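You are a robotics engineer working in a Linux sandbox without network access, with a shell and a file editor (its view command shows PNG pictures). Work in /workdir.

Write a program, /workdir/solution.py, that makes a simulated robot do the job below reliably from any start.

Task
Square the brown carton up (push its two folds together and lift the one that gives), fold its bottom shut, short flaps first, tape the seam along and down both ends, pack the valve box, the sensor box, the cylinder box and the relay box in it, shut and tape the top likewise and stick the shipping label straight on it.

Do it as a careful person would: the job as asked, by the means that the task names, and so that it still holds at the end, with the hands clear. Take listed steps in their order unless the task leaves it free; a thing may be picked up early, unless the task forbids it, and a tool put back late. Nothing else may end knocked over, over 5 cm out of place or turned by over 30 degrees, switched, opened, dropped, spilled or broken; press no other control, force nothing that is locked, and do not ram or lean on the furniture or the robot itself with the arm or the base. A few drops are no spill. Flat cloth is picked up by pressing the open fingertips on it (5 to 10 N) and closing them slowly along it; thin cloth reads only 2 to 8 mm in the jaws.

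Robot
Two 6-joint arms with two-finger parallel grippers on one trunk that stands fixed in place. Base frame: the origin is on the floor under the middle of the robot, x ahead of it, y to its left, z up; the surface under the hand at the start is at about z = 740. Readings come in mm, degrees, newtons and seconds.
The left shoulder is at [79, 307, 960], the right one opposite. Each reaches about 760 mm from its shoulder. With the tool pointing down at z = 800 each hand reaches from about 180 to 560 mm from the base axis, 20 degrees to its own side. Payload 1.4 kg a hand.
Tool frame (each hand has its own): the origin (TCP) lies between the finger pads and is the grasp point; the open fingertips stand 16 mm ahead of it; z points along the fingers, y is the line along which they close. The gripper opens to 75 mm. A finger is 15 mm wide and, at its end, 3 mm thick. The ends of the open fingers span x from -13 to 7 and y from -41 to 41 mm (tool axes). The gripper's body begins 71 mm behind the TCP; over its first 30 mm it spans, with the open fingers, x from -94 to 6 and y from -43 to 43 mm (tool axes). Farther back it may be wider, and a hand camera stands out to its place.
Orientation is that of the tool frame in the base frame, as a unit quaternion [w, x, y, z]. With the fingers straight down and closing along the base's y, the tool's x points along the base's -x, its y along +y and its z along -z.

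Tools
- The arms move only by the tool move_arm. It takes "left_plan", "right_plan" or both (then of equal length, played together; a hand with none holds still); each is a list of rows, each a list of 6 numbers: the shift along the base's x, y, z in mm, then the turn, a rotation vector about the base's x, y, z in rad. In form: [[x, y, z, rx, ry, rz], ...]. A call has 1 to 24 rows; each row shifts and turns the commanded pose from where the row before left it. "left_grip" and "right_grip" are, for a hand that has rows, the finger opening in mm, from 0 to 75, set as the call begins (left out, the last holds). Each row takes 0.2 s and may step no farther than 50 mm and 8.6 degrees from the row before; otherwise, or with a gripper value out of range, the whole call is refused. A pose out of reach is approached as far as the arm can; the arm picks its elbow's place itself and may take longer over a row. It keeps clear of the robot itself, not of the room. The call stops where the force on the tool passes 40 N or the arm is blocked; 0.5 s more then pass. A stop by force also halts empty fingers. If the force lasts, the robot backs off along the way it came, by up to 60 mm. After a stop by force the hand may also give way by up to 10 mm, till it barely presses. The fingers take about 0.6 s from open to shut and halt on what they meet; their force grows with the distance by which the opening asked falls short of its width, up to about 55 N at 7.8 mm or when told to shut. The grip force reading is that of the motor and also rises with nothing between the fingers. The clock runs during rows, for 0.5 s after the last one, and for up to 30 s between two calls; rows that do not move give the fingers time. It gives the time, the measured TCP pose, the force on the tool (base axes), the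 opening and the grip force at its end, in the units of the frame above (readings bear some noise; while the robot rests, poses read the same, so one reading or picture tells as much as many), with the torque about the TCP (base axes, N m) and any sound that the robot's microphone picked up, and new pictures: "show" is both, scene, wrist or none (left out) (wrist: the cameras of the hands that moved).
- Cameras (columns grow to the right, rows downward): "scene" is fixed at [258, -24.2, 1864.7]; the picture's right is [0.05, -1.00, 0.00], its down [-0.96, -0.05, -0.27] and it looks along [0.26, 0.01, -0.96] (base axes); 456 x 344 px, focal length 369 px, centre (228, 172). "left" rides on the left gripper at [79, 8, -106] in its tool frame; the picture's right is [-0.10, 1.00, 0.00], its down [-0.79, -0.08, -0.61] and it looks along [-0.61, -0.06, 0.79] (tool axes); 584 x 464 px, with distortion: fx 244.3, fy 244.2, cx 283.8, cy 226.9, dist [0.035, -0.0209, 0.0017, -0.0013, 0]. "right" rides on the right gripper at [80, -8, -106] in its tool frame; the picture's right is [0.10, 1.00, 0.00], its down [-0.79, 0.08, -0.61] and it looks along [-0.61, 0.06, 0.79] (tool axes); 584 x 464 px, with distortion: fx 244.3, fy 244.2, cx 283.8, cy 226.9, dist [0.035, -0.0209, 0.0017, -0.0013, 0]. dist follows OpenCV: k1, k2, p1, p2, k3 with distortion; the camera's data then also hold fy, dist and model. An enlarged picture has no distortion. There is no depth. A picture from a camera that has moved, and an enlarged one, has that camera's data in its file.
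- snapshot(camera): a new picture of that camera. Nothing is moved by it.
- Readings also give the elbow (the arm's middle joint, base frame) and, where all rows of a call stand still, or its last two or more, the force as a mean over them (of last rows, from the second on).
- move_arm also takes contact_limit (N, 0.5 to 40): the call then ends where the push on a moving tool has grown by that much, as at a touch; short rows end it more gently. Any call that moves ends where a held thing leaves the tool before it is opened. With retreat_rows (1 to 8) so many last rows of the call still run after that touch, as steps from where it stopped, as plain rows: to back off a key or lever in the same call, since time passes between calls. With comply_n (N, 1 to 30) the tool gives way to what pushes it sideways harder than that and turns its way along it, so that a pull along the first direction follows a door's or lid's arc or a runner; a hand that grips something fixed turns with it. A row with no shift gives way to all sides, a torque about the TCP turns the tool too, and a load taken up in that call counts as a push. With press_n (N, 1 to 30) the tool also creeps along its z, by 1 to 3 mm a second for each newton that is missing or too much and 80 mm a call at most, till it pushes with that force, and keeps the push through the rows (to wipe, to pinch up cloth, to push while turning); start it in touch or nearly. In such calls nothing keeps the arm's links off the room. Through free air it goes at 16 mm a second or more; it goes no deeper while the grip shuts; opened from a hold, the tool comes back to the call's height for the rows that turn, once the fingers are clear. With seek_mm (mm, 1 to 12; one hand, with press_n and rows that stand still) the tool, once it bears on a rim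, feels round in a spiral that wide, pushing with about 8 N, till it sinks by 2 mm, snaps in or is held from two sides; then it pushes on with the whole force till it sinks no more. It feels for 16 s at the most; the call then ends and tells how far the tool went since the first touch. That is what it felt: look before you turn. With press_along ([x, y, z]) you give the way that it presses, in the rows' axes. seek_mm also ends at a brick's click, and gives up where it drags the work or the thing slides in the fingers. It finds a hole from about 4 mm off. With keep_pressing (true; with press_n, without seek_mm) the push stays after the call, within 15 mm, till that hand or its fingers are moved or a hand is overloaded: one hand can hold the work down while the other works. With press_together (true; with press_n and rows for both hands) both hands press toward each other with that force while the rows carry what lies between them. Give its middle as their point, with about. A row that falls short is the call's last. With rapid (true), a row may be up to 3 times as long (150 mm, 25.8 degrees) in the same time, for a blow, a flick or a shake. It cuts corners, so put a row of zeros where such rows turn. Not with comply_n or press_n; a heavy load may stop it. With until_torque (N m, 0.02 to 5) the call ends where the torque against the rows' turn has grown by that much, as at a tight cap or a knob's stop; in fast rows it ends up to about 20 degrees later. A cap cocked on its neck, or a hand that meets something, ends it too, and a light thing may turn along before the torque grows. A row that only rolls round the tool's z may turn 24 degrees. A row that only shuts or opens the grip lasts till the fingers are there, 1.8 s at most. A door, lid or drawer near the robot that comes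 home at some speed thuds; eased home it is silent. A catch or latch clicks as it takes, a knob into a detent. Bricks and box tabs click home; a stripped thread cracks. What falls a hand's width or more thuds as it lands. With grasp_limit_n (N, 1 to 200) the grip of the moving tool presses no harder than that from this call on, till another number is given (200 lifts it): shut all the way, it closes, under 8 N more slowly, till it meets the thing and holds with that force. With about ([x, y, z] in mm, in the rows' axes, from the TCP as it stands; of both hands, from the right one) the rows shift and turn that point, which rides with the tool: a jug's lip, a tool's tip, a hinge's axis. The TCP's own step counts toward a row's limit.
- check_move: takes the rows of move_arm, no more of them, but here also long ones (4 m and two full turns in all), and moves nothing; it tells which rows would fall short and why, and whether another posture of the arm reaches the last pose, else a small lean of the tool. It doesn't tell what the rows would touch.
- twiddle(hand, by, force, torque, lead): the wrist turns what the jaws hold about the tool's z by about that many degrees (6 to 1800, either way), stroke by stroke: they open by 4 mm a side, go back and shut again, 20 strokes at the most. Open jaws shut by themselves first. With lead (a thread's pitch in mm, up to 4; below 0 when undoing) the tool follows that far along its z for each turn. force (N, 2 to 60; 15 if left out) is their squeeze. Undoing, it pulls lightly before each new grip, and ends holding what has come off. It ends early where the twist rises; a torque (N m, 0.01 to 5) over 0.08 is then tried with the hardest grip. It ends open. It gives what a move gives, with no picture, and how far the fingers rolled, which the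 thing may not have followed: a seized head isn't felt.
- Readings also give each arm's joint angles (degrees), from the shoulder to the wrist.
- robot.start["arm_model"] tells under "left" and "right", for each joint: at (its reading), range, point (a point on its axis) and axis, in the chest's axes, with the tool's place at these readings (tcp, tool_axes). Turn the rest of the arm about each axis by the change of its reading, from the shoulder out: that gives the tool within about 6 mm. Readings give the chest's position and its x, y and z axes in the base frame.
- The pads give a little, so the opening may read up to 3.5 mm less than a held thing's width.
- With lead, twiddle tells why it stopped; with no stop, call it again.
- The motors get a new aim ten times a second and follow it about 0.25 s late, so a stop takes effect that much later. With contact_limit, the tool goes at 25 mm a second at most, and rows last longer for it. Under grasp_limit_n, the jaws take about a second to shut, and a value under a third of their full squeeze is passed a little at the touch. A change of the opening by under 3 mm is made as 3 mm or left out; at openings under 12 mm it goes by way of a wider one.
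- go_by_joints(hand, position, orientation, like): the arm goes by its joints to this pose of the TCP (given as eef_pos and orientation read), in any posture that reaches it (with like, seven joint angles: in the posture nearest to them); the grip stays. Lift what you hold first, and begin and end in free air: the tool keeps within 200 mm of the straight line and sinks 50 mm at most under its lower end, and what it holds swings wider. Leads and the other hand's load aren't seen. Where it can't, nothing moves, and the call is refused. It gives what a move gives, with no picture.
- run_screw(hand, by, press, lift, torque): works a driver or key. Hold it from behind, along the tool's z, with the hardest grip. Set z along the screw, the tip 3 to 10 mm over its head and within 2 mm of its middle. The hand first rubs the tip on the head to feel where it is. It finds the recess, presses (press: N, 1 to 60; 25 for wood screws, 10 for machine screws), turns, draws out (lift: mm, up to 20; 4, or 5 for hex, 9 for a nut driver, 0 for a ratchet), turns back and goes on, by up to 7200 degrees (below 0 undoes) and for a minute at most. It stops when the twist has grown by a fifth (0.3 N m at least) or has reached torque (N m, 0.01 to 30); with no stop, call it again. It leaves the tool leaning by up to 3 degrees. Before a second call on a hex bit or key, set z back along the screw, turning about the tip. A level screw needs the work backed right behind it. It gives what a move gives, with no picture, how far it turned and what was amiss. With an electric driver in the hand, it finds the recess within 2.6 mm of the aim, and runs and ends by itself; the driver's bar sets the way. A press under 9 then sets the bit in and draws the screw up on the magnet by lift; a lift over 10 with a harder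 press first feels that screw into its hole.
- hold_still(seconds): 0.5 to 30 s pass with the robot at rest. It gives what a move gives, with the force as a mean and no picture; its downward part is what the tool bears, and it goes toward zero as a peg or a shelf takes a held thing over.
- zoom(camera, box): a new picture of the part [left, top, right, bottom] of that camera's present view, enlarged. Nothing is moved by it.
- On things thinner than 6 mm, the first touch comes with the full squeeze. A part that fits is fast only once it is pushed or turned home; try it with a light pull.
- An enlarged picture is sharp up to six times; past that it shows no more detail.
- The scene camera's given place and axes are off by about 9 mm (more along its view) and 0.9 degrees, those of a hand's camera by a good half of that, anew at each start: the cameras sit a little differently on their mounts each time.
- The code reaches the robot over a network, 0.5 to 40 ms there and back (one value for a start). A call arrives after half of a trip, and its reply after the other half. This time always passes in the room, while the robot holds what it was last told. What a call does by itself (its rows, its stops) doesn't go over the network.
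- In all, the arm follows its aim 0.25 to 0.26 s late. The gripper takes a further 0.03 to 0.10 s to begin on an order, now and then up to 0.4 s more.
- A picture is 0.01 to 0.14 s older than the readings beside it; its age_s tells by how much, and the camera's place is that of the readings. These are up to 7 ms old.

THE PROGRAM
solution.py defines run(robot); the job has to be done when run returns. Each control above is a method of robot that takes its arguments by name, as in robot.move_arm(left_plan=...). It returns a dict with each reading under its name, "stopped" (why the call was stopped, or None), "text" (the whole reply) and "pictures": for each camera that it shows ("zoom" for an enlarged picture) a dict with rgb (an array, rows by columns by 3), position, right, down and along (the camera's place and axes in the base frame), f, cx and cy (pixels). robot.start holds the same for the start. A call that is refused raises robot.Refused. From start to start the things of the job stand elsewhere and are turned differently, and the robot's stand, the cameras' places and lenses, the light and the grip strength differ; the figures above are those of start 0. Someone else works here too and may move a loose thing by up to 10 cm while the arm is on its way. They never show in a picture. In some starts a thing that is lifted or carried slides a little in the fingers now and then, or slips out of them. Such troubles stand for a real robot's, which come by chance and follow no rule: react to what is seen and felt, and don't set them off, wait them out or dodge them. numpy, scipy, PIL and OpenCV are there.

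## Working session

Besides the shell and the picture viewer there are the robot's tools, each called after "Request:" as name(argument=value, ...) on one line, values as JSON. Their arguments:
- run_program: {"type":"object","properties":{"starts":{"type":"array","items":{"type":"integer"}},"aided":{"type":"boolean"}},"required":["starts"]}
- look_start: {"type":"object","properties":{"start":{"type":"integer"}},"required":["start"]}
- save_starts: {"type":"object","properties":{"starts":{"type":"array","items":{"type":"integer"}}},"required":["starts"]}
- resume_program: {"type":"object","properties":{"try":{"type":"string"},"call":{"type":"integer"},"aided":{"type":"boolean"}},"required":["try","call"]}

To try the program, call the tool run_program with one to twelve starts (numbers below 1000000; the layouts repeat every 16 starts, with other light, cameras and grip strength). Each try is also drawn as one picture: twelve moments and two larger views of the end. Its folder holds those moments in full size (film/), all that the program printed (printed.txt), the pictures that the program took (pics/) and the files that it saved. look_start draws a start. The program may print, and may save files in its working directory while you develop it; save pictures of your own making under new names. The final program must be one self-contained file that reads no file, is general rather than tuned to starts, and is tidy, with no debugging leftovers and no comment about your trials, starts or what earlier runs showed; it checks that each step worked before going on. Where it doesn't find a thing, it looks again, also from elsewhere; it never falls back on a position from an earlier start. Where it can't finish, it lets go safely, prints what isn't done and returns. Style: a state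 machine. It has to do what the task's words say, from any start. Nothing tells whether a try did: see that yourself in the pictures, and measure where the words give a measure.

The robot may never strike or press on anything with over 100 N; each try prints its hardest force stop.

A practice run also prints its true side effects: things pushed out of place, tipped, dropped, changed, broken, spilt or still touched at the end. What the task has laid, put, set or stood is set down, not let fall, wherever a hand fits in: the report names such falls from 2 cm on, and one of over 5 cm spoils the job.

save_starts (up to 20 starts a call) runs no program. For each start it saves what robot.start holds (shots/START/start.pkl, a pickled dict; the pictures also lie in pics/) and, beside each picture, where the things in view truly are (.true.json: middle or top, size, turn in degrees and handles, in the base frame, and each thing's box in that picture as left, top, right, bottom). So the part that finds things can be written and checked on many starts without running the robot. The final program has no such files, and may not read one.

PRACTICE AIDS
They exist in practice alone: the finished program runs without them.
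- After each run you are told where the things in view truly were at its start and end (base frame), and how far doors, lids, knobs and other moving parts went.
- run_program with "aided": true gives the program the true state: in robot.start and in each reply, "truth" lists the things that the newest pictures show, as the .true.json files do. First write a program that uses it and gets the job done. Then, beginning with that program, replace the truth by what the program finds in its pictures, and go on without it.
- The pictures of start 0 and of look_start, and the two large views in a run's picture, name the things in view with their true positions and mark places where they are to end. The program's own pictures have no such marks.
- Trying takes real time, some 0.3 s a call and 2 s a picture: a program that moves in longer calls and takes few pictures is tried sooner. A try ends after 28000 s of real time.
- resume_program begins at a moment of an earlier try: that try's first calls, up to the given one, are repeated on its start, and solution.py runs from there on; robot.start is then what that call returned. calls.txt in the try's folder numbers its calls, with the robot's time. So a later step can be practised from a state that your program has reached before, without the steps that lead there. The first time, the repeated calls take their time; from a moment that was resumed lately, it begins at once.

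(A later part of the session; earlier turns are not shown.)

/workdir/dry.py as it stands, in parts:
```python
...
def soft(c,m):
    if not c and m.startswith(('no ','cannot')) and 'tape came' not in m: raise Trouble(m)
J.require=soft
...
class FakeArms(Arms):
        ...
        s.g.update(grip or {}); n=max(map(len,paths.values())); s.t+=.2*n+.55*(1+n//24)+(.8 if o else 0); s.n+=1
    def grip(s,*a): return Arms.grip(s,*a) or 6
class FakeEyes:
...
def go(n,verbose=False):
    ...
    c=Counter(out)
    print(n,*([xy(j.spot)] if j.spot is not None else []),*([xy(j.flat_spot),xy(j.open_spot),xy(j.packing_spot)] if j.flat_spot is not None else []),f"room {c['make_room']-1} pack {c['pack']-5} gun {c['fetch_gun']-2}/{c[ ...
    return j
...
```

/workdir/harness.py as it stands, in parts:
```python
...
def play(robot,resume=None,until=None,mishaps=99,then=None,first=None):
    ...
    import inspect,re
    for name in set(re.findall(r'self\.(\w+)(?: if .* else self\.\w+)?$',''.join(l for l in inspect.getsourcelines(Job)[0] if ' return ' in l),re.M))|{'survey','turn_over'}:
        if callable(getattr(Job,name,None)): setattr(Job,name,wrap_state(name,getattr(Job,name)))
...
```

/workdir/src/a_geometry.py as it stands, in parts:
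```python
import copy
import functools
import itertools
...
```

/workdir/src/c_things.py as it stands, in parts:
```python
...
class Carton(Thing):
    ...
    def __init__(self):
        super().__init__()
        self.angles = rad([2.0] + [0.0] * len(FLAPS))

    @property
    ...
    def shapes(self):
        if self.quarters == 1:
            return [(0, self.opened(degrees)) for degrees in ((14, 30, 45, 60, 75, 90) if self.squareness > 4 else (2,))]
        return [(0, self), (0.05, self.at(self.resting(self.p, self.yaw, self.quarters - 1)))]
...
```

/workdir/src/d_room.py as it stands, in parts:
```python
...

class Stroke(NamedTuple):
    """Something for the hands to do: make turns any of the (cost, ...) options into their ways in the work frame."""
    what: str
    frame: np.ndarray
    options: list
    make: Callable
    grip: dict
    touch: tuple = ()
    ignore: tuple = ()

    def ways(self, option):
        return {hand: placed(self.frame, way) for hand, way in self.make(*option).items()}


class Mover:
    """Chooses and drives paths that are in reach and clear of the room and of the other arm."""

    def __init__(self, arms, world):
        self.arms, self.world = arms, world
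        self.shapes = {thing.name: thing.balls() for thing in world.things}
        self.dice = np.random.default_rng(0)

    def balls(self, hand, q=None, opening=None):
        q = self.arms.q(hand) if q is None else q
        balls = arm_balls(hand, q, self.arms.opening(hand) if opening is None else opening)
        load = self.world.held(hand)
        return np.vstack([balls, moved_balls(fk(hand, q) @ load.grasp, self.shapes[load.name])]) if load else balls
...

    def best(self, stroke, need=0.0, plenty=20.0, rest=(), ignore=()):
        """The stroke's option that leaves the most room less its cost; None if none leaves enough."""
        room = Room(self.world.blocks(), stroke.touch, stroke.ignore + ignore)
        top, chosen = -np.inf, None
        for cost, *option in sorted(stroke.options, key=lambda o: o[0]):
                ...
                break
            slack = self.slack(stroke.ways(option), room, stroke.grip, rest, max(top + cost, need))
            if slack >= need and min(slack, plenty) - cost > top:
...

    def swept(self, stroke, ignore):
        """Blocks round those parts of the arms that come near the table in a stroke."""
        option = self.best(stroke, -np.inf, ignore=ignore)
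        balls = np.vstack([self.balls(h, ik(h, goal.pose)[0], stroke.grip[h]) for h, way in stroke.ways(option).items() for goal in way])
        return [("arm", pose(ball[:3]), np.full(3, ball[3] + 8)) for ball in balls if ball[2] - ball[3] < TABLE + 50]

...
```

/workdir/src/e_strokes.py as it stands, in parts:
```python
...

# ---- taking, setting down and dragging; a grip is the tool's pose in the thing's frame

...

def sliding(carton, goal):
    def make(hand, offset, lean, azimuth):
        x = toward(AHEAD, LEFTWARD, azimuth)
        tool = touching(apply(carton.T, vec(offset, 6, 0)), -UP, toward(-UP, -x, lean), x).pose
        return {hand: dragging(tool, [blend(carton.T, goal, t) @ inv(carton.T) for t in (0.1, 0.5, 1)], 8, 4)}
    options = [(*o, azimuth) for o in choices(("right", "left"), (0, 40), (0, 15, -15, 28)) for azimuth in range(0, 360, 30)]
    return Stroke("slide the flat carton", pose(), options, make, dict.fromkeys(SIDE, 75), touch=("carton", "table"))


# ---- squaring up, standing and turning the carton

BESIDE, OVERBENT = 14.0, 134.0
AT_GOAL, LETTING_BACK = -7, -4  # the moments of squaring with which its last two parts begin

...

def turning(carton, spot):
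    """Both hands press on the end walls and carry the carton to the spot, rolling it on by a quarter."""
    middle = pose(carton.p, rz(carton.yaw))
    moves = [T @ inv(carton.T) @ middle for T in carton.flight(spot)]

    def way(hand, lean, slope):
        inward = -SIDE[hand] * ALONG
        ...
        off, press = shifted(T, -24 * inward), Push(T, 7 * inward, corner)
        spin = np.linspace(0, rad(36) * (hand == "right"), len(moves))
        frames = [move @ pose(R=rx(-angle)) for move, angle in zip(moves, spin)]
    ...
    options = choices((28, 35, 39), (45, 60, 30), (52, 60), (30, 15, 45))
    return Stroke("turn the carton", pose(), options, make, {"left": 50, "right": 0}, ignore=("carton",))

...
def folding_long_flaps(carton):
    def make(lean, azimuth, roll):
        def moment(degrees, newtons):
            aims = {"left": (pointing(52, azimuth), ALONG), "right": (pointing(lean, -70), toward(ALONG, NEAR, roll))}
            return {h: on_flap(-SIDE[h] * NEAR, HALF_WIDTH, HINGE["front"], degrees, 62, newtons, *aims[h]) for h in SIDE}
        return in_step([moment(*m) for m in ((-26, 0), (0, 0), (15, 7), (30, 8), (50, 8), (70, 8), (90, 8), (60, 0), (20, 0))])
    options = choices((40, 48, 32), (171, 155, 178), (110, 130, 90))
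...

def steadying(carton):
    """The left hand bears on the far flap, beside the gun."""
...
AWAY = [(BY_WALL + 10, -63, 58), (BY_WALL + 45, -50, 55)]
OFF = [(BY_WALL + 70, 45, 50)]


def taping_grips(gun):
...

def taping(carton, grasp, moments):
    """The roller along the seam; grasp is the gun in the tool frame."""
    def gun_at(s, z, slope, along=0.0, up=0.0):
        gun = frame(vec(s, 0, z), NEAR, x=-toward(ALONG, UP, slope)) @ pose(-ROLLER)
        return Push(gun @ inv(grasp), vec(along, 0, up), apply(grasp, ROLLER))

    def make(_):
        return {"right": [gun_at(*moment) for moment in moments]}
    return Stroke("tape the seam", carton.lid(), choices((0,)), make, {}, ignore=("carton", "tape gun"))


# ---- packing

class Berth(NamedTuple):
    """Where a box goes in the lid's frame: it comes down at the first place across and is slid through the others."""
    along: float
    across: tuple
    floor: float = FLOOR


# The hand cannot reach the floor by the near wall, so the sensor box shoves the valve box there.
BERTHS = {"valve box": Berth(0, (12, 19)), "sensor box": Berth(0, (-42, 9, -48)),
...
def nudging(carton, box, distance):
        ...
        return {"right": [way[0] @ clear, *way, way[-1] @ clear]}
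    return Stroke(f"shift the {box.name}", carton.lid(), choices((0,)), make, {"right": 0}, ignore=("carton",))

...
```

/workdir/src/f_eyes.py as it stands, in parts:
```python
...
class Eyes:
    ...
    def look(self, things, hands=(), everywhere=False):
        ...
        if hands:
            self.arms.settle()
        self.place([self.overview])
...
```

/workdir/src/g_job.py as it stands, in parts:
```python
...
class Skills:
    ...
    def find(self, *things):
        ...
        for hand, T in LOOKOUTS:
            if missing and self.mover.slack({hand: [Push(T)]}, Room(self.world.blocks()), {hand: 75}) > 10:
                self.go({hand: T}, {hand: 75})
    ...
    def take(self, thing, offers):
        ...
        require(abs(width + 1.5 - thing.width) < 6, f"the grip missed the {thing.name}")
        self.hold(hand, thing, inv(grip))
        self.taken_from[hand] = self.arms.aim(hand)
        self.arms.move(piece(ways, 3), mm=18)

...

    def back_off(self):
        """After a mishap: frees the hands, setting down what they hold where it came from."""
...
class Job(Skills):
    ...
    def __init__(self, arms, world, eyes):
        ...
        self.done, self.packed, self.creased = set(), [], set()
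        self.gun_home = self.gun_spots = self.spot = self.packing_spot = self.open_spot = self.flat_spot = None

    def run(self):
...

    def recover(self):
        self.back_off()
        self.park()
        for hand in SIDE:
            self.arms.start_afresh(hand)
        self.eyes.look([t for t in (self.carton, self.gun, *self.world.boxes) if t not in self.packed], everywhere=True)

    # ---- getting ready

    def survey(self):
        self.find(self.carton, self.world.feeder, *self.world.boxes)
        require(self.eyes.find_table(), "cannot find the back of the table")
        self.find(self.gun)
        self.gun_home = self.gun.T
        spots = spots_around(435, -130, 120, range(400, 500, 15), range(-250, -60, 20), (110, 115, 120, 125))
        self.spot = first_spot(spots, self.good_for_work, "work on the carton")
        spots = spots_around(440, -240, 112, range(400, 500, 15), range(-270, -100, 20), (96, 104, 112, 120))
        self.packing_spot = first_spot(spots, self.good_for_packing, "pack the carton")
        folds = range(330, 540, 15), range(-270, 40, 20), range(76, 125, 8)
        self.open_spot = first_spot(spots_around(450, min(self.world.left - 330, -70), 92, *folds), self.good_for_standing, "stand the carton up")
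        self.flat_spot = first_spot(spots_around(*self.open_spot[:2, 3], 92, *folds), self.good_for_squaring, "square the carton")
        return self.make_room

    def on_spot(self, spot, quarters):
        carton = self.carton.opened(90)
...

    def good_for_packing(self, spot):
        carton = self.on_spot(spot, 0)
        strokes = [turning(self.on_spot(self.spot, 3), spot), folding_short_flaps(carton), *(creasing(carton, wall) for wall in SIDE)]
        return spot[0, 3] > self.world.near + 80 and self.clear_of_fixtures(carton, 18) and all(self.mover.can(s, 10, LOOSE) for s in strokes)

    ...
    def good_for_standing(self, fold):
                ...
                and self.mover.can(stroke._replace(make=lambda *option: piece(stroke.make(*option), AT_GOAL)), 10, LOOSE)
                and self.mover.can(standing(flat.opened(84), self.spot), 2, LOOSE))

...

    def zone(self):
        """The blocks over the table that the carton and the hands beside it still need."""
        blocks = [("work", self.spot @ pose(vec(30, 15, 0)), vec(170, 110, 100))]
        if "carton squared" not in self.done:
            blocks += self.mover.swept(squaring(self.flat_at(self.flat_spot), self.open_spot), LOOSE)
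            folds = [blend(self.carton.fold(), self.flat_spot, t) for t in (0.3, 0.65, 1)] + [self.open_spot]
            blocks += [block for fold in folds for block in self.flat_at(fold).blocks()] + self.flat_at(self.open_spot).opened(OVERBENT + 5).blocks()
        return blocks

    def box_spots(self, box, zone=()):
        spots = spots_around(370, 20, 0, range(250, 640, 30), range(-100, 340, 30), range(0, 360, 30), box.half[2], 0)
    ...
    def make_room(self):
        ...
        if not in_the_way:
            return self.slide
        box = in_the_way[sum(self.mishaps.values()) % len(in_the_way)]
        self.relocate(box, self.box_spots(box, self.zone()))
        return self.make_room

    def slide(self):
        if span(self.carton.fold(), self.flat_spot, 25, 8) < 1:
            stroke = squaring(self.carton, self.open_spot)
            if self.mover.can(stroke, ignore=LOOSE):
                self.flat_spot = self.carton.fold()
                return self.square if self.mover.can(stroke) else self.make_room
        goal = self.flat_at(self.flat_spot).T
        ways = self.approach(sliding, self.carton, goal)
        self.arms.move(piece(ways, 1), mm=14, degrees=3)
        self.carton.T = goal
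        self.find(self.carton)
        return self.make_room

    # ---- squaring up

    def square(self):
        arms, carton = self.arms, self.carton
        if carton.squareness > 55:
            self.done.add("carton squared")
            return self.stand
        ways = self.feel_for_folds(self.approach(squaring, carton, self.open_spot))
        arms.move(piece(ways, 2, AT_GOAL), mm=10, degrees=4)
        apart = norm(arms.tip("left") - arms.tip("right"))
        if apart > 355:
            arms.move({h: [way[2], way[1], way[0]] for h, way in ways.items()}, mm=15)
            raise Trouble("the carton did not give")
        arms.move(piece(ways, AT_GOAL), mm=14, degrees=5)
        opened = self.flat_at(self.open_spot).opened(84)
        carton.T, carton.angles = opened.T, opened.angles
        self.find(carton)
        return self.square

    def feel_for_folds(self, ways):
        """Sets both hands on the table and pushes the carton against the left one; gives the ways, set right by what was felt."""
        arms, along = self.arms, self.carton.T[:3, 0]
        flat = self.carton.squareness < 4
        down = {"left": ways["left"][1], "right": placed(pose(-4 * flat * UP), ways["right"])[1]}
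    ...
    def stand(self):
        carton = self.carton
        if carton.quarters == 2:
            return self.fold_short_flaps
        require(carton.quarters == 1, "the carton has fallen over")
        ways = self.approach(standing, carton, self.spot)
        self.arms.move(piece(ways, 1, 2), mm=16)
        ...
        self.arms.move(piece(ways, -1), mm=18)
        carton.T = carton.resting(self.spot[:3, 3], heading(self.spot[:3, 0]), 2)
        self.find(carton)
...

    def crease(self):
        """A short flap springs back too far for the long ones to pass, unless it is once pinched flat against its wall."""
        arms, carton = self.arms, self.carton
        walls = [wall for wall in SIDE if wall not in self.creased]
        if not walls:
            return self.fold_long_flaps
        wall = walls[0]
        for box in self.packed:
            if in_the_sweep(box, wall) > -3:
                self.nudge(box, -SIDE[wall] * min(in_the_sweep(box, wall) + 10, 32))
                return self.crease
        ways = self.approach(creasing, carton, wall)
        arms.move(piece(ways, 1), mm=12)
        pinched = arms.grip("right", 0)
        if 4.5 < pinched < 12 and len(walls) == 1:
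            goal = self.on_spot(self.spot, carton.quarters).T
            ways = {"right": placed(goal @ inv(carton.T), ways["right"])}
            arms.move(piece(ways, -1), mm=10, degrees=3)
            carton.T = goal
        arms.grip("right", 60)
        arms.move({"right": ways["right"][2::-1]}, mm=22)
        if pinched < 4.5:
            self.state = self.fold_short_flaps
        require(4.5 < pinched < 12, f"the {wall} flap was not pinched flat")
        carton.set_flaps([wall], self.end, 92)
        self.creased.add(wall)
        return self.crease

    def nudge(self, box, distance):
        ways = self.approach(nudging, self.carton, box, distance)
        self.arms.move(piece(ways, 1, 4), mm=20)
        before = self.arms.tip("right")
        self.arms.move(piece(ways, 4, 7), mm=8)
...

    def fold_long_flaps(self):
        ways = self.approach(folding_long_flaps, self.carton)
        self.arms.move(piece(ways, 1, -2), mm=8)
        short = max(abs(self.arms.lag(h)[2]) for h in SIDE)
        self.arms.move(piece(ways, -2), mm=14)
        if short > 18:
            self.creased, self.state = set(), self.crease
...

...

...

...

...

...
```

```bash
cd /workdir && ./lg $(ls runs | tail -1) 53 | cut -c1-220
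```

```text
 [53] first t83 L lag[6 1 8] F[0 -2 1] g0.0 R lag[4 -9 0] F[0 1 1] g0.0 | (439,-146,823) y96 roll90 sq99 
 [54] first t85 L lag[3 -2 8] F[0 -3 1] g0.0 R lag[5 -4 -5] F[1 3 -3] g0.0 | (441,-121,807) y91 roll89 sq135 lt3
t 89.9 (441,-121,806) y91 roll89 sq135 lt3 [array([-0., -3., 1]), array([1., 3., -3])]
t 94.4 (441,-121,806) y91 roll89 sq135 lt3 [array([-0., -3., 1]), array([1., 3., -3])]
t 99.0 (441,-121,806) y91 roll89 sq135 lt3 [array([-0., -3., 1]), array([1., 3., -3])]
 [61] first t103 L lag[3 1 4] F[0 1 1] g0.0 R lag[2 -1 2] F[0 0 1] g0.0 | (444,-172,819) y92 roll90 sq92 
t 104.2 (444,-172,819) y92 roll90 sq92 [array([0., 1., 1]), array([-0., -0., 0])]
t 106.7 (444,-172,819) y92 roll90 sq92 [array([0., 1., 1]), array([-0., -0., 0])]
t 111.3 (444,-172,819) y92 roll90 sq92 [array([0., 1., 1]), array([-0., -0., 0])]
t 119.9 (444,-172,819) y92 roll90 sq92 [array([0., 0., 1]), array([-0., 0., -1])]
 [70] park t122 L lag[3 3 1] F[0 1 -1] g0.0 R lag[1 -1 0] F[0 0 1] g0.0 | (444,-172,818) y92 roll90 sq92 
 search carton 0.80 (444,-170,818) y92 roll90 sq90 
 [71] look cpu1.3 carton (442,-173,818) y92 roll90 sq91 err [-2 -1.2 0] [0.3 0.2 0] 278/280;
== [71] stand t122 wall41 pics11
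 [72] approach t128 L lag[0 1 -1] F[0 0 0] g43.7 | (444,-172,819) y92 roll90 sq92 
 [75] look l cpu0.3 carton (443,-174,818) y93 roll90 sq92 err [-0.4 -2.2 -0.4] [0 0.4 0.7] 272/309;
 [76] stand t131 L lag[0 1 -2] F[0 0 0] g43.7 
 [77] grip t132 L lag[-3 7 -16] F[0 0 -2] g2.5 | (443,-175,822) y93 roll92 sq90 bb-10
 [79] stand t138 L lag[-2 1 -3] F[0 0 0] g2.5 | (432,-123,867) y120 roll180 sq89 
 [80] grip t139 L lag[0 1 1] F[0 0 1] g33.6 | (432,-124,866) y120 roll180 sq89 
 [81] stand t140 L lag[-1 2 2] F[0 1 1] g33.6 
 [82] park t144 L lag[1 1 0] F[0 0 -2] g33.6 
 search carton 0.74 (432,-130,867) y120 roll180 sq92 
 [83] look cpu0.6 carton (429,-126,867) y120 roll180 sq90 err [-2.5 -1.6 0.8] [0.2 0.1 -0.4] 354/357;
t 154.6 (432,-124,866) y120 roll180 sq89 [array([0., 0., -1]), array([1., 0., 2])]
 [86] approach t158 L lag[1 1 3] F[-1 1 1] g0.0 R lag[1 1 -1] F[0 0 0] g0.0 | (432,-124,866) y120 roll-180 sq89 
 [90] look lr cpu0.5 carton (429,-126,867) y120 roll-180 sq90 err [-2.8 -1.5 0.6] [0.1 0.1 -0.3] 447/498;
 [91] first t164 L lag[16 -19 27] F[0 1 -3] g0.0 R lag[3 0 3] F[0 0 0] g0.0 | (417,-95,866) y120 roll180 sq88 lb126
t 174.5 (417,-95,866) y120 roll-180 sq88 lb127 [array([-0., 1., -2]), array([-0., -0., 0])]
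t 185.0 (417,-95,866) y120 roll-180 sq88 lb128 [array([-0., 1., -2]), array([-0., -0., 0])]
t 195.6 (417,-95,866) y120 roll-180 sq88 lb128 [array([-0., 1., -2]), array([-0., -0., 0])]
 [98] first t200 L lag[0 1 1] F[-1 1 1] g0.0 R lag[1 -1 -1] F[0 0 0] g0.0 | (417,-95,866) y120 roll180 sq88 lb78
t 201.2 (417,-95,866) y120 roll-180 sq88 lb78 [array([-1., 1., 1]), array([-0., -0., 0])]
t 203.7 (417,-95,866) y120 roll-180 sq88 lb78 [array([-1., 1., 1]), array([-0., -0., 0])]
t 208.3 (417,-95,866) y120 roll-180 sq88 lb78 [array([-1., 1., 1]), array([-0., -0., 0])]
t 216.9 (417,-95,866) y120 roll-180 sq88 lb78 [array([-0., 1., 1]), array([-0., 0., 0])]
t 233.4 (417,-95,866) y120 roll-180 sq88 lb78 [array([-0., 0., 0]), array([-0., 0., 0])]
== [108] end t233 wall112 pics26
```

```bash
cd /workdir && export OMP_NUM_THREADS=1 && python - <<'E'
from ed import *
# ---- arms
fun('b','''
    def wait(self, seconds=0.5):
        self.reply = self.robot.hold_still(seconds=seconds)
''',name='settle')
rep('f',"self.arms.settle()","self.arms.wait()")
# ---- things
rep('c','''        self.angles = rad([2.0] + [0.0] * len(FLAPS))
''','''        self.angles, self.pushed = rad([2.0] + [0.0] * len(FLAPS)), False
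''')
rep('c',"for degrees in ((14, 30, 45, 60, 75, 90) if self.squareness > 4 else (2,))]","for degrees in (2, 14, 30, 45, 60, 75, 90) if self.pushed or degrees == 2]")
fun('c','''
    def flight(self, spot, roll=1):
        """Its poses from here to the spot, rolling on by that many quarters."""
        swing = wrap(heading(spot[:3, 0]) - self.yaw)
        steps = [(t, 14 * roll) for t in np.linspace(0, 1, 7)] + [(1, -4)]
        return [self.resting(self.p + t * (spot[:3, 3] - self.p), self.yaw + t * swing, self.quarters + t * roll, lift) for t, lift in steps]
''')
# ---- room
fun('d','''
class Stroke(NamedTuple):
    """Something for the hands to do: make turns any of the (cost, ...) options into their ways in the work frame.

    load is what the hand carries, as balls in the tool frame; rest holds the balls of the other arm if that is at work too.
    """
    what: str
    frame: np.ndarray
    options: list
    make: Callable
    grip: dict
    touch: tuple = ()
    ignore: tuple = ()
    load: np.ndarray = np.zeros((0, 4))
    rest: tuple = ()

    def ways(self, option=()):
        return {hand: placed(self.frame, way) for hand, way in self.make(*option).items()}

    def balls(self, hand, q):
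        balls = arm_balls(hand, q, self.grip.get(hand, 45))
        return np.vstack([balls, moved_balls(fk(hand, q), self.load)]) if len(self.load) else balls

    def swept(self, option=()):
        return np.vstack([self.balls(hand, ik(hand, goal.pose)[0]) for hand, way in self.ways(option).items() for goal in way])
''')
fun('d','''
    def room(self, stroke, ignore=()):
        return Room(self.world.blocks(), stroke.touch, stroke.ignore + ignore)

    def slack(self, stroke, option, room, enough=-np.inf):
        """The least room (mm) for the arms in a stroke; a degree short of a joint's limit counts as 2 mm."""
        ways = stroke.ways(option)
        least, joints = np.inf, {h: [] for h in ways}
        for hand, way in ways.items():
            for goal in way:
                q, margin = ik(hand, goal.pose)
                joints[hand].append(q)
                least = min(least, 2 * deg(margin) - (30 if margin < 0 else 0))
                if least < enough:
                    return least
        for k in range(max(map(len, ways.values()))):
            both = [stroke.balls(h, qs[min(k, len(qs) - 1)]) for h, qs in joints.items()]
            least = min(least, *map(room.gap, both))
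            if len(both) + len(stroke.rest) == 2:
                least = min(least, ball_gap(*both, *stroke.rest) - 10)
            if least < enough:
                break
        return least
''',name='slack')
rep('d','''    def best(self, stroke, need=0.0, plenty=20.0, rest=(), ignore=()):''','''    def best(self, stroke, need=0.0, plenty=20.0, ignore=()):''')
rep('d','''        room = Room(self.world.blocks(), stroke.touch, stroke.ignore + ignore)
        top''','''        room = self.room(stroke, ignore)
        top''')
rep('d',"self.slack(stroke.ways(option), room, stroke.grip, rest, max(top + cost, need))","self.slack(stroke, option, room, max(top + cost, need))")
fun('d','''
    def choose(self, stroke):
        for need in (5, -4):
            if (chosen := self.best(stroke, need)) is not None:
                return chosen
        raise Trouble(f"no clear way to {stroke.what}")
''')
rep('d','''        option = self.best(stroke, -np.inf, ignore=ignore)
        balls = np.vstack([self.balls(h, ik(h, goal.pose)[0], stroke.grip[h]) for h, way in stroke.ways(option).items() for goal in way])
''','''        balls = stroke.swept(self.best(stroke, -np.inf, ignore=ignore))
''')
rep('d',"    def swept(self, stroke, ignore):","    def low_parts(self, stroke, ignore):")
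# ---- strokes
rep('e','''# ---- taking, setting down''','''def looking(hand, T):
    return Stroke("look from elsewhere", T, choices(), lambda: {hand: [pose()]}, {hand: 75})


# ---- taking, setting down''')
fun('e','''
def sliding(carton, goal):
    """Two fingers can turn the flat carton only while it moves, so they go in loops where the straight way is too short."""
    loops = max(round((8 * deg(norm(turn_between(carton.T, goal))) - norm(goal[:3, 3] - carton.p)) / 100 + 0.3), 0)
    moves = [shifted(blend(carton.T, goal, t), bool(loops) * 17 * min(1, 6 * (1 - t)) * toward(AHEAD, LEFTWARD, 360 * loops * t)) @ inv(carton.T)
             for t in fractions(4 + 8 * loops)]

    def make(hand, offset, lean, azimuth):
        x = toward(AHEAD, LEFTWARD, azimuth)
        return {hand: dragging(touching(apply(carton.T, vec(offset, 6, 0)), -UP, toward(-UP, -x, lean), x).pose, moves, 8, 4)}
    options = [(*o, azimuth) for o in choices(("right", "left"), (0, 40), (0, 15, -15, 28)) for azimuth in range(0, 360, 30)]
    return Stroke("slide the flat carton", pose(), options, make, dict.fromkeys(SIDE, 75), touch=("carton", "table"))
''')
rep('e','''def turning(carton, spot):
    """Both hands press on the end walls and carry the carton to the spot, rolling it on by a quarter."""''','''def carrying(carton, spot, roll):
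    """Both hands press on the end walls and take the carton to the spot, rolling it on by that many quarters."""''')
rep('e',"for T in carton.flight(spot)]\n\n    def way","for T in carton.flight(spot, roll)]\n\n    def way")
rep('e','rad(36) * (hand == "right")','rad(36) * roll * (hand == "right")')
rep('e','Stroke("turn the carton"','Stroke("carry the carton"')
rep('e',"degrees, 62, newtons, *aims[h])","degrees, 63, newtons, *aims[h])")
rep('e',"((-26, 0), (0, 0), (15, 7), (30, 8), (50, 8), (70, 8), (90, 8), (60, 0), (20, 0))","((-26, 0), (0, 0), (15, 7.5), (30, 8.5), (50, 8.5), (70, 8.5), (90, 8.5), (60, 0), (20, 0))")
fun('e','',name='steadying')
rep('e','''OFF = [(BY_WALL + 70, 45, 50)]
''','''OFF = [(BY_WALL + 70, 45, 50)]
GUN_SHAPE = Gun().balls()
''')
fun('e','''
def taping(carton, grasp, moments):
    """The roller along the seam; grasp is the gun in the tool frame."""
    def gun_at(s, z, slope, along=0.0, up=0.0):
        gun = frame(vec(s, 0, z), NEAR, x=-toward(ALONG, UP, slope)) @ pose(-ROLLER)
        return Push(gun @ inv(grasp), vec(along, 0, up), apply(grasp, ROLLER))

    def make():
        return {"right": [gun_at(*moment) for moment in moments]}
    return Stroke("tape the seam", carton.lid(), choices(), make, {}, ignore=("carton", "tape gun"), load=moved_balls(grasp, GUN_SHAPE))


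def steadying(carton, grasp):
    """The left hand bears on the far flap while the gun goes down the end."""
    def make(along, lean, azimuth, roll):
        z = pointing(lean, azimuth)
        return {"left": [touching(vec(along, -56, up), -UP, z, rot(rad(roll) * z) @ UP, newtons) for up, newtons in ((30, 0), (0, 0), (0, 18))]}
    options = choices((80, 90), (62, 50), (130, 140), (25, 5, 45))
    gun = taping(carton, grasp, ON_TO_THE_END + DOWN_THE_END + CUT + AWAY).swept()
    return Stroke("steady the carton", carton.lid(), options, make, {"left": 30}, ignore=("carton",), rest=(gun,))
''')
rep('e','''    def make(_):
        tool = fingertips''','''    def make():
        tool = fingertips''')
rep('e','carton.lid(), choices((0,)), make, {"right": 0}','carton.lid(), choices(), make, {"right": 0}')
# ---- job
rep('g','''if missing and self.mover.slack({hand: [Push(T)]}, Room(self.world.blocks()), {hand: 75}) > 10:''','''if missing and self.mover.can(looking(hand, T), 10):''')
fun('g','''
    def approach(self, build, thing, *more, also=()):
        """Brings the hands to the start of a stroke on a thing, looks at it from there and gives the stroke's ways."""
        for _ in range(3):
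            stroke = build(thing, *more)
            self.chosen = self.mover.choose(stroke)
            starts = {h: way[0].pose for h, way in stroke.ways(self.chosen).items()}
            self.go(starts, {h: stroke.grip[h] for h in starts if h in stroke.grip})
            require(not self.eyes.look([thing, *also], starts), f"the {thing.name} is not where it was")
            stroke = build(thing, *more)
            ways = stroke.ways(self.chosen)
            moved = max(span(starts[h], ways[h][0].pose, 25, 12) for h in ways)
            if moved < 1 and self.mover.slack(stroke, self.chosen, self.mover.room(stroke)) > -6:
                if moved > 0.25:
                    self.arms.move(piece(ways, 0, 1))
                return ways
        raise Trouble(f"cannot get ready to {stroke.what}")
''')
rep('g','''        self.hold(hand, thing, inv(grip))
        self.taken_from[hand] = self.arms.aim(hand)
''','''        self.taken_from[thing] = thing.T
        self.hold(hand, thing, inv(grip))
''')
fun('g','''
    def put_back(self, thing):
        place = self.taken_from[thing]
        self.set_down(thing, [(0, place), *self.free_spots(thing, spots_near(place), margin=2)])

    def back_off(self):
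        """After a mishap: frees the hands, setting down what they hold where it came from."""
        for hand in SIDE:
            thing = self.world.held(hand)
            self.arms.ease(hand)
            if thing and self.arms.opening(hand) < thing.width / 2:
                self.let_go(thing, 30)
            elif not thing and 1 < self.arms.opening(hand) < 20:
                self.arms.grip(hand, 45)
            here = self.arms.aim(hand)
            for rise, back in ((60, 30), (30, 30), (30, 0), (0, 30)):
                T = shifted(here, rise * UP - back * here[:3, 2])
                if here[2, 3] < 970 and ik(hand, T)[1] > 0:
                    with contextlib.suppress(Trouble):
                        self.arms.move({hand: T}, mm=20)
                        break
        for thing in filter(None, map(self.world.held, SIDE)):
            if thing is not self.label:
                self.eyes.look([thing], [thing.hand])
                self.put_back(thing)
''',name='back_off')
rep('a',"import copy\n","import contextlib\nimport copy\n")
rep('g','''        self.gun_home = self.gun_spots = self.spot = self.packing_spot = self.open_spot = self.flat_spot = None
''','''        self.gun_home = self.flat_spot = self.open_spot = self.standing_spot = self.taping_spot = self.packing_spot = None
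        self.spot = None  # where the squared carton ought to stand by now
''')
fun('g','''
    def recover(self):
        """Frees the hands, finds everything afresh and puts the work place in order."""
        self.back_off()
        self.park()
        for hand in SIDE:
            self.arms.start_afresh(hand)
        if self.flat_spot is not None:
            self.eyes.look([self.gun, *self.unpacked()], everywhere=True)
            self.find(self.carton)
        if self.spot is not None:
            self.clear_zone()
            if self.astray(14, 4):
                self.carry(self.spot, 0)

    def unpacked(self):
        return [box for box in self.world.boxes if box not in self.packed]

    def astray(self, mm, degrees):
        return span(self.carton.T, self.on_spot(self.spot, self.carton.quarters).T, mm, degrees) > 1
''')
rep('g','''        spots = spots_around(435, -130, 120, range(400, 500, 15), range(-250, -60, 20), (110, 115, 120, 125))
        self.spot = first_spot(spots, self.good_for_work, "work on the carton")
        spots = spots_around(440, -240, 112, range(400, 500, 15), range(-270, -100, 20), (96, 104, 112, 120))
        self.packing_spot = first_spot(spots, self.good_for_packing, "pack the carton")
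''','''        places = range(400, 500, 10), range(-270, -60, 20)
        self.packing_spot = first_spot(spots_around(440, -240, 112, *places, (96, 104, 112, 120)), self.good_for_packing, "pack the carton")
        self.taping_spot = first_spot(spots_around(455, -150, 128, *places, (125, 128, 131)), self.good_for_taping, "tape the carton")
        self.standing_spot = first_spot(spots_around(430, -130, 118, *places, (106, 112, 118)), self.good_for_folding, "fold the flaps")
''')
fun('g','''
    def fits(self, carton):
        return carton.p[0] > self.world.near + 80 and self.clear_of_fixtures(carton, 18)

    def can_tape(self, carton, need, ignore=()):
        grasp = inv(taping_grips(self.gun)[0][2])
        strokes = taping(carton, grasp, UP_AND_OVER + DOWN_THE_END + CUT + AWAY + OFF), steadying(carton, grasp)
        return all(self.mover.can(stroke, need, ignore) for stroke in strokes)

    def good_for_taping(self, spot):
        cartons = [self.on_spot(spot @ pose(R=rz(rad(turn))), quarters) for turn in (-3, 4) for quarters in (0, 2)]
        return (all(self.fits(c) and self.can_tape(c, 7, LOOSE) and self.mover.can(folding_long_flaps(c), 8, LOOSE) for c in cartons)
                and self.mover.can(carrying(cartons[-1], self.packing_spot, 1), 0, LOOSE))

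    def good_for_folding(self, spot, quarters=2):
        carton = self.on_spot(spot, quarters)
        strokes = folding_short_flaps(carton), *(creasing(carton, wall) for wall in SIDE)
        return self.fits(carton) and all(self.mover.can(stroke, 10, LOOSE) for stroke in strokes)
''',name='good_for_work')
fun('g','''
    def good_for_packing(self, spot):
        return self.good_for_folding(spot, 0) and self.mover.can(carrying(self.on_spot(spot, 3), spot, 1), 10, LOOSE)
''')
rep('g',"standing(flat.opened(84), self.spot), 2, LOOSE)","standing(flat.opened(90), self.standing_spot), 2, LOOSE)")
fun('g','''
    def zone(self):
        """The blocks over the table that the carton and the hands beside it still need."""
        blocks = [("work", spot @ pose(vec(30, 15, 0)), vec(170, 110, 100)) for spot in (self.standing_spot, self.taping_spot, self.packing_spot)]
        if "carton squared" not in self.done:
            blocks += self.mover.low_parts(squaring(self.flat_at(self.flat_spot), self.open_spot), LOOSE)
            folds = [blend(self.carton.fold(), self.flat_spot, t) for t in (0.3, 0.65, 1)] + [self.open_spot]
            blocks += [block for fold in folds for block in self.flat_at(fold).blocks()] + self.flat_at(self.open_spot).opened(OVERBENT + 10).blocks()
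        return blocks
''')
fun('g','''
    def clear_zone(self):
        zone = self.zone()
        for _ in BOXES:
            in_the_way = [box for box in self.unpacked() if Room(zone).gap(moved_balls(box.T, box.balls())) < 3]
            if in_the_way:
                box = in_the_way[sum(self.mishaps.values()) % len(in_the_way)]
                self.relocate(box, self.box_spots(box, zone))
''',name='make_room')
rep('g',"        return self.make_room\n\n    def on_spot","        return self.slide\n\n    def on_spot")
fun('g','''
    def slide(self):
        """Gets the flat carton to where both hands reach its folds; the longer that takes, the less exact it need be."""
        near = span(self.carton.fold(), self.flat_spot, 25, 7) < self.visits["slide", self.end, 0]
        if near and self.lies_on_table(self.carton) and self.mover.can(squaring(self.carton, self.open_spot), ignore=LOOSE):
            self.flat_spot = self.carton.fold()
            self.clear_zone()
            return self.square
        self.clear_zone()
        goal = self.flat_at(self.flat_spot).T
        self.arms.move(piece(self.approach(sliding, self.carton, goal), 1), mm=14, degrees=3)
        self.carton.T = goal
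        self.find(self.carton)
        return self.slide
''')
fun('g','''
    def square(self):
        arms, carton = self.arms, self.carton
        if carton.squareness > 79:
            self.done.add("carton squared")
            return self.stand
        if carton.squareness < 4 and not self.mover.can(squaring(carton, self.open_spot), -4):
            return self.slide
        ways = self.feel_for_folds(self.approach(squaring, carton, self.open_spot))
        carton.pushed = True
        arms.move(piece(ways, 2, AT_GOAL), mm=10, degrees=4)
        if norm(arms.tip("left") - arms.tip("right")) > 330:
            arms.move({h: way[2::-1] for h, way in ways.items()}, mm=15)
            raise Trouble("the carton did not give")
        carton.become(self.flat_at(self.open_spot).opened(90))
        arms.move(piece(ways, AT_GOAL, LETTING_BACK), mm=14, degrees=5)
        arms.wait(14.5)  # the folds set slowly
        arms.move(piece(ways, LETTING_BACK), mm=14, degrees=5)
        self.find(carton)
        return self.square
''')
rep('g','''        if carton.quarters == 2:
            return self.fold_short_flaps''','''        if carton.quarters == 2:
            self.spot = self.standing_spot
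            return self.fold_short_flaps''')
rep('g',"self.approach(standing, carton, self.spot)","self.approach(standing, carton, self.standing_spot)")
rep('g',"carton.T = carton.resting(self.spot[:3, 3], heading(self.spot[:3, 0]), 2)","carton.T = self.on_spot(self.standing_spot, 2).T")
fun('g','''
    def crease(self):
        """A short flap springs back too far for the long ones to pass, unless it is once pinched flat against its wall.

        The last pinch also draws the carton to where it is taped.
        """
        arms, carton = self.arms, self.carton
        wall = "right" if "left" in self.creased else "left"
        for box in self.packed:
            if in_the_sweep(box, wall) > -3:
                self.nudge(box, -SIDE[wall] * min(in_the_sweep(box, wall) + 10, 32))
                return self.crease
        way = self.approach(creasing, carton, wall)["right"]
        arms.move({"right": way[1:]}, mm=12)
        pinched = arms.grip("right", 0)
        flat = 4.5 < pinched < 12
        if flat and wall == "right":
            self.spot = self.taping_spot
            goal = self.on_spot(self.spot, carton.quarters).T
            way, carton.T = placed(goal @ inv(carton.T), way), goal
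            arms.move({"right": way[-1]}, mm=10, degrees=3)
        elif flat:
            arms.wait(2)
        arms.grip("right", 60)
        arms.move({"right": way[2::-1]}, mm=22)
        if pinched < 4.5 and self.mishaps["crease", self.end, len(self.packed)] % 2:
            self.state = self.fold_short_flaps
        require(flat, f"the {wall} flap was not pinched flat")
        carton.set_flaps([wall], self.end, 94)
        self.creased.add(wall)
        return self.crease if wall == "left" else self.fold_long_flaps
''')
fun('g','''
    def fold_long_flaps(self):
        ways = self.approach(folding_long_flaps, self.carton)
        self.arms.move(piece(ways, 1, -2), mm=8)
        folded = all(norm(self.arms.lag(hand)) < 24 for hand in SIDE)
        self.arms.move(piece(ways, -2), mm=14)
        if not folded:
            self.arms.move(piece(ways, 0, 1))
            raise Trouble("the long flaps did not fold")
        self.carton.set_flaps(("front", "back"), self.end, 48)
        self.find(self.carton)
        self.done.add("top shut" if self.end == TOP else "bottom shut")
        return self.fetch_gun
''')
rep('g','''        self.gun_spots = spots_near(self.gun_home if self.gun_is_home() else gun.T)
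        offers = self.round_trips(gun, taping_grips(gun), self.gun_spots)
        if self.best_taking(gun, offers):
            self.take(gun, offers)
            return self.tape
''','''        require(self.can_tape(self.carton, 0), "the carton stands badly for taping")
        place = self.gun_home if self.gun_is_home() else gun.T
        offers = self.round_trips(gun, taping_grips(gun), spots_near(place))
        if self.best_taking(gun, offers):
            self.take(gun, offers)
            self.taken_from[gun] = place
            return self.tape
''')
fun('g','''
    def roll(self, moments, mm=12):
        """Drives the gun through these moments; tells whether its roller got there."""
        self.arms.move(taping(self.carton, self.gun.grasp, moments).ways(), mm=mm, degrees=4)
        return norm(self.arms.lag("right")) < 28
''')
fun('g','''
    def tape(self):
        arms, carton, gun = self.arms, self.carton, self.gun
        if not gun.hand:
            return self.fetch_gun
        hold = self.approach(holding_shut, carton)["left"]
        arms.move({"left": hold[1]}, mm=12)
        arms.move({"left": hold[2]}, mm=10, grip={"left": 30})
        require(abs(arms.lag("left")[2]) < 14 and arms.opening("left") < 33, "the flaps do not shut")
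        carton.set_flaps(("front", "back"), self.end, 90)
        self.mover.travel({"right": taping(carton, gun.grasp, UP_AND_OVER).ways()["right"][0].pose})
        require(not self.eyes.look([carton, gun], SIDE), "lost sight of the tape gun or the carton")
        self.roll(UP_AND_OVER[:1])
        require(self.roll(UP_AND_OVER[1:], 9) and "rip" in arms.heard, "no tape came off the roll")
        arms.move({"left": [hold[2].pose, shifted(hold[0].pose, 60 * carton.T[:3, 0])]}, mm=25)
        self.mover.travel({"left": PARKED["left"]})
        self.roll(LEAN_FORWARD)
        self.eyes.look([carton, gun], ["right"])
        self.roll(LEAN_FORWARD + ON_TO_THE_END)
        steady = self.approach(lambda carton: steadying(carton, gun.grasp), carton, also=[gun])["left"]
        arms.move({"left": steady[1:]}, mm=15)
        went_down = self.roll(DOWN_THE_END, 7)
        self.roll(CUT + AWAY, 12)
        arms.move({"left": steady[1::-1]}, mm=20)
        self.mover.travel({"left": PARKED["left"]})
        self.roll(OFF, 25)
        require(went_down, "the tape did not go down the second end")
        return self.check_tape
''')
fun('g','',name='put_gun_down')
rep('g','''    def check_tape(self):
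''','''    def check_tape(self):
        if self.gun.hand:
            self.put_back(self.gun)
''')
fun('g','''
    def carry(self, spot, roll):
        carton = self.carton
        ways = self.approach(carrying, carton, spot, roll)
        self.arms.move(piece(ways, 1, 3), mm=12)
        apart = (self.arms.tip("left") - self.arms.tip("right")) @ carton.T[:3, 0]
        require(abs(apart - 2 * END) < 22, "the hands missed the carton's ends")
        self.arms.move(piece(ways, 3), mm=16, degrees=7.6)
        self.spot, carton.T = spot, self.on_spot(spot, carton.quarters + roll).T
        require(not self.eyes.look([carton], SIDE), "the carton did not come along")

    def turn_over(self):
        if self.carton.quarters == 0:
            self.end, self.creased = TOP, set()
            return self.pack
        self.carry(self.packing_spot, 1)
        return self.turn_over
''',name='turn_over')
rep('dry.py',"    def grip(s,*a)","    def wait(s,t=.5): s.t+=t\n    def grip(s,*a)")
E
tail -22 dry.py
```

```text
def go(n,verbose=False):
    w=world(n); A=FakeArms(); A.world=w; E=FakeEyes(w,A); j=Job(A,w,E); out=[]; t0=time.process_time()
    def xy(T): return f'({T[0,3]:.0f},{T[1,3]:.0f},{deg(heading(T[:3,0])):.0f})'
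    while j.state and len(out)<70:
        name=j.state.__name__; t=time.process_time(); s=A.t
        try: j.state=j.state()
        except Trouble as e:
            out.append(f'!!{name}: {e}')
            if verbose: import traceback; traceback.print_exc()
            break
        out.append(name)
        if verbose: print(name,f'cpu {time.process_time()-t:.1f} sim {A.t-s:.1f}',[o for o in (j.chosen or []) if np.ndim(o)==0])
    c=Counter(out)
    print(n,*([xy(j.spot)] if j.spot is not None else []),*([xy(j.flat_spot),xy(j.open_spot),xy(j.packing_spot)] if j.flat_spot is not None else []),f"room {c['make_room']-1} pack {c['pack']-5} gun {c['fetch_gun']-2}/{c['return_gun']-1} sim {A.t:.0f} calls {A.n} pics {E.n} cpu {time.process_time()-t0:.0f}",out[-1],flush=True)
    return j
if __name__=='__main__':
    ns=[int(a) for a in sys.argv[1:]] or range(16)
    if len(ns)==1: go(ns[0],True)
    else:
        import multiprocessing as mp
        def f(n): go(n)
        with mp.get_context('fork').Pool(2) as p: p.map(f,ns,1)
```

```bash
cd /workdir && export OMP_NUM_THREADS=1 && python - <<'E'
from ed import *
rep('harness.py',r"""r'self\.(\w+)(?: if .* else self\.\w+)?$'""",r"""r'self\.(\w+)(?![\w(.\[])'""")
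rep('dry.py','''*([xy(j.spot)] if j.spot is not None else []),*([xy(j.flat_spot),xy(j.open_spot),xy(j.packing_spot)] if j.flat_spot is not None else []),f"room {c['make_room']-1} pack''','''*[k[0]+xy(getattr(j,k+'_spot')) for k in ('flat','open','standing','taping','packing') if getattr(j,k+'_spot') is not None],f"pack''')
rep('dry.py',"m.startswith(('no ','cannot'))","m.startswith(('no ','cannot','the carton stands'))")
E
time python dry.py
```

```text
1 f(450,-70,92) o(450,-70,92) s(430,-130,118) t(450,-150,128) p(440,-250,112) pack -5 gun -2/-1 sim 643 calls 224 pics 213 cpu 7 slide
0 f(450,-70,92) o(450,-70,92) s(430,-130,118) t(450,-150,128) p(440,-250,112) pack -5 gun -2/-1 sim 659 calls 232 pics 215 cpu 8 slide
2 f(450,-70,92) o(450,-70,92) s(430,-130,118) t(450,-150,128) p(440,-250,112) pack -5 gun -2/-1 sim 625 calls 216 pics 211 cpu 7 slide
4 f(375,-170,92) o(375,-170,92) s(420,-190,118) t(430,-190,128) p(440,-250,112) pack -5 gun -2/-1 sim 614 calls 224 pics 213 cpu 9 slide
3 f(450,-30,76) o(450,-70,92) s(430,-130,118) t(430,-150,128) p(400,-150,112) pack -5 gun -2/-1 sim 619 calls 208 pics 209 cpu 33 slide
6 p(440,-250,112) pack -5 gun -2/-1 sim 2 calls 1 pics 2 cpu 5 !!survey: no room to tape the carton
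7 f(450,-130,92) o(450,-130,92) s(460,-130,118) t(460,-150,128) p(460,-250,112) pack -5 gun -2/-1 sim 603 calls 216 pics 211 cpu 7 slide
5 f(435,-50,84) o(450,-70,92) s(430,-130,118) t(450,-150,128) p(400,-250,96) pack -5 gun -2/-1 sim 625 calls 216 pics 211 cpu 32 slide
8 f(450,-70,92) o(450,-70,92) s(430,-130,118) t(450,-150,128) p(440,-250,112) pack -5 gun -2/-1 sim 655 calls 232 pics 215 cpu 8 slide
9 f(435,-70,92) o(435,-70,92) s(430,-130,118) t(450,-150,128) p(440,-230,112) pack -5 gun -2/-1 sim 652 calls 232 pics 215 cpu 9 slide
10 f(450,-70,92) o(450,-70,92) s(450,-130,118) t(450,-150,128) p(450,-250,112) pack -5 gun -2/-1 sim 653 calls 232 pics 215 cpu 8 slide
12 p(440,-250,112) pack -5 gun -2/-1 sim 2 calls 1 pics 2 cpu 6 !!survey: no room to tape the carton
13 f(450,-70,92) o(450,-70,92) s(430,-130,118) t(450,-150,128) p(440,-230,112) pack -5 gun -2/-1 sim 640 calls 224 pics 213 cpu 8 slide
14 f(435,-70,92) o(435,-70,92) s(430,-130,118) t(450,-150,128) p(440,-250,112) pack -5 gun -2/-1 sim 626 calls 216 pics 211 cpu 7 slide
11 f(390,-90,84) o(405,-130,100) s(430,-130,118) t(430,-150,128) p(440,-210,120) pack -5 gun -2/-1 sim 602 calls 216 pics 211 cpu 26 slide
15 f(450,-70,92) o(450,-70,92) s(430,-130,118) t(450,-150,128) p(440,-250,112) pack -5 gun -2/-1 sim 643 calls 224 pics 213 cpu 8 slide
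real	1m39.526s
user	3m8.179s
sys	0m0.792s
```

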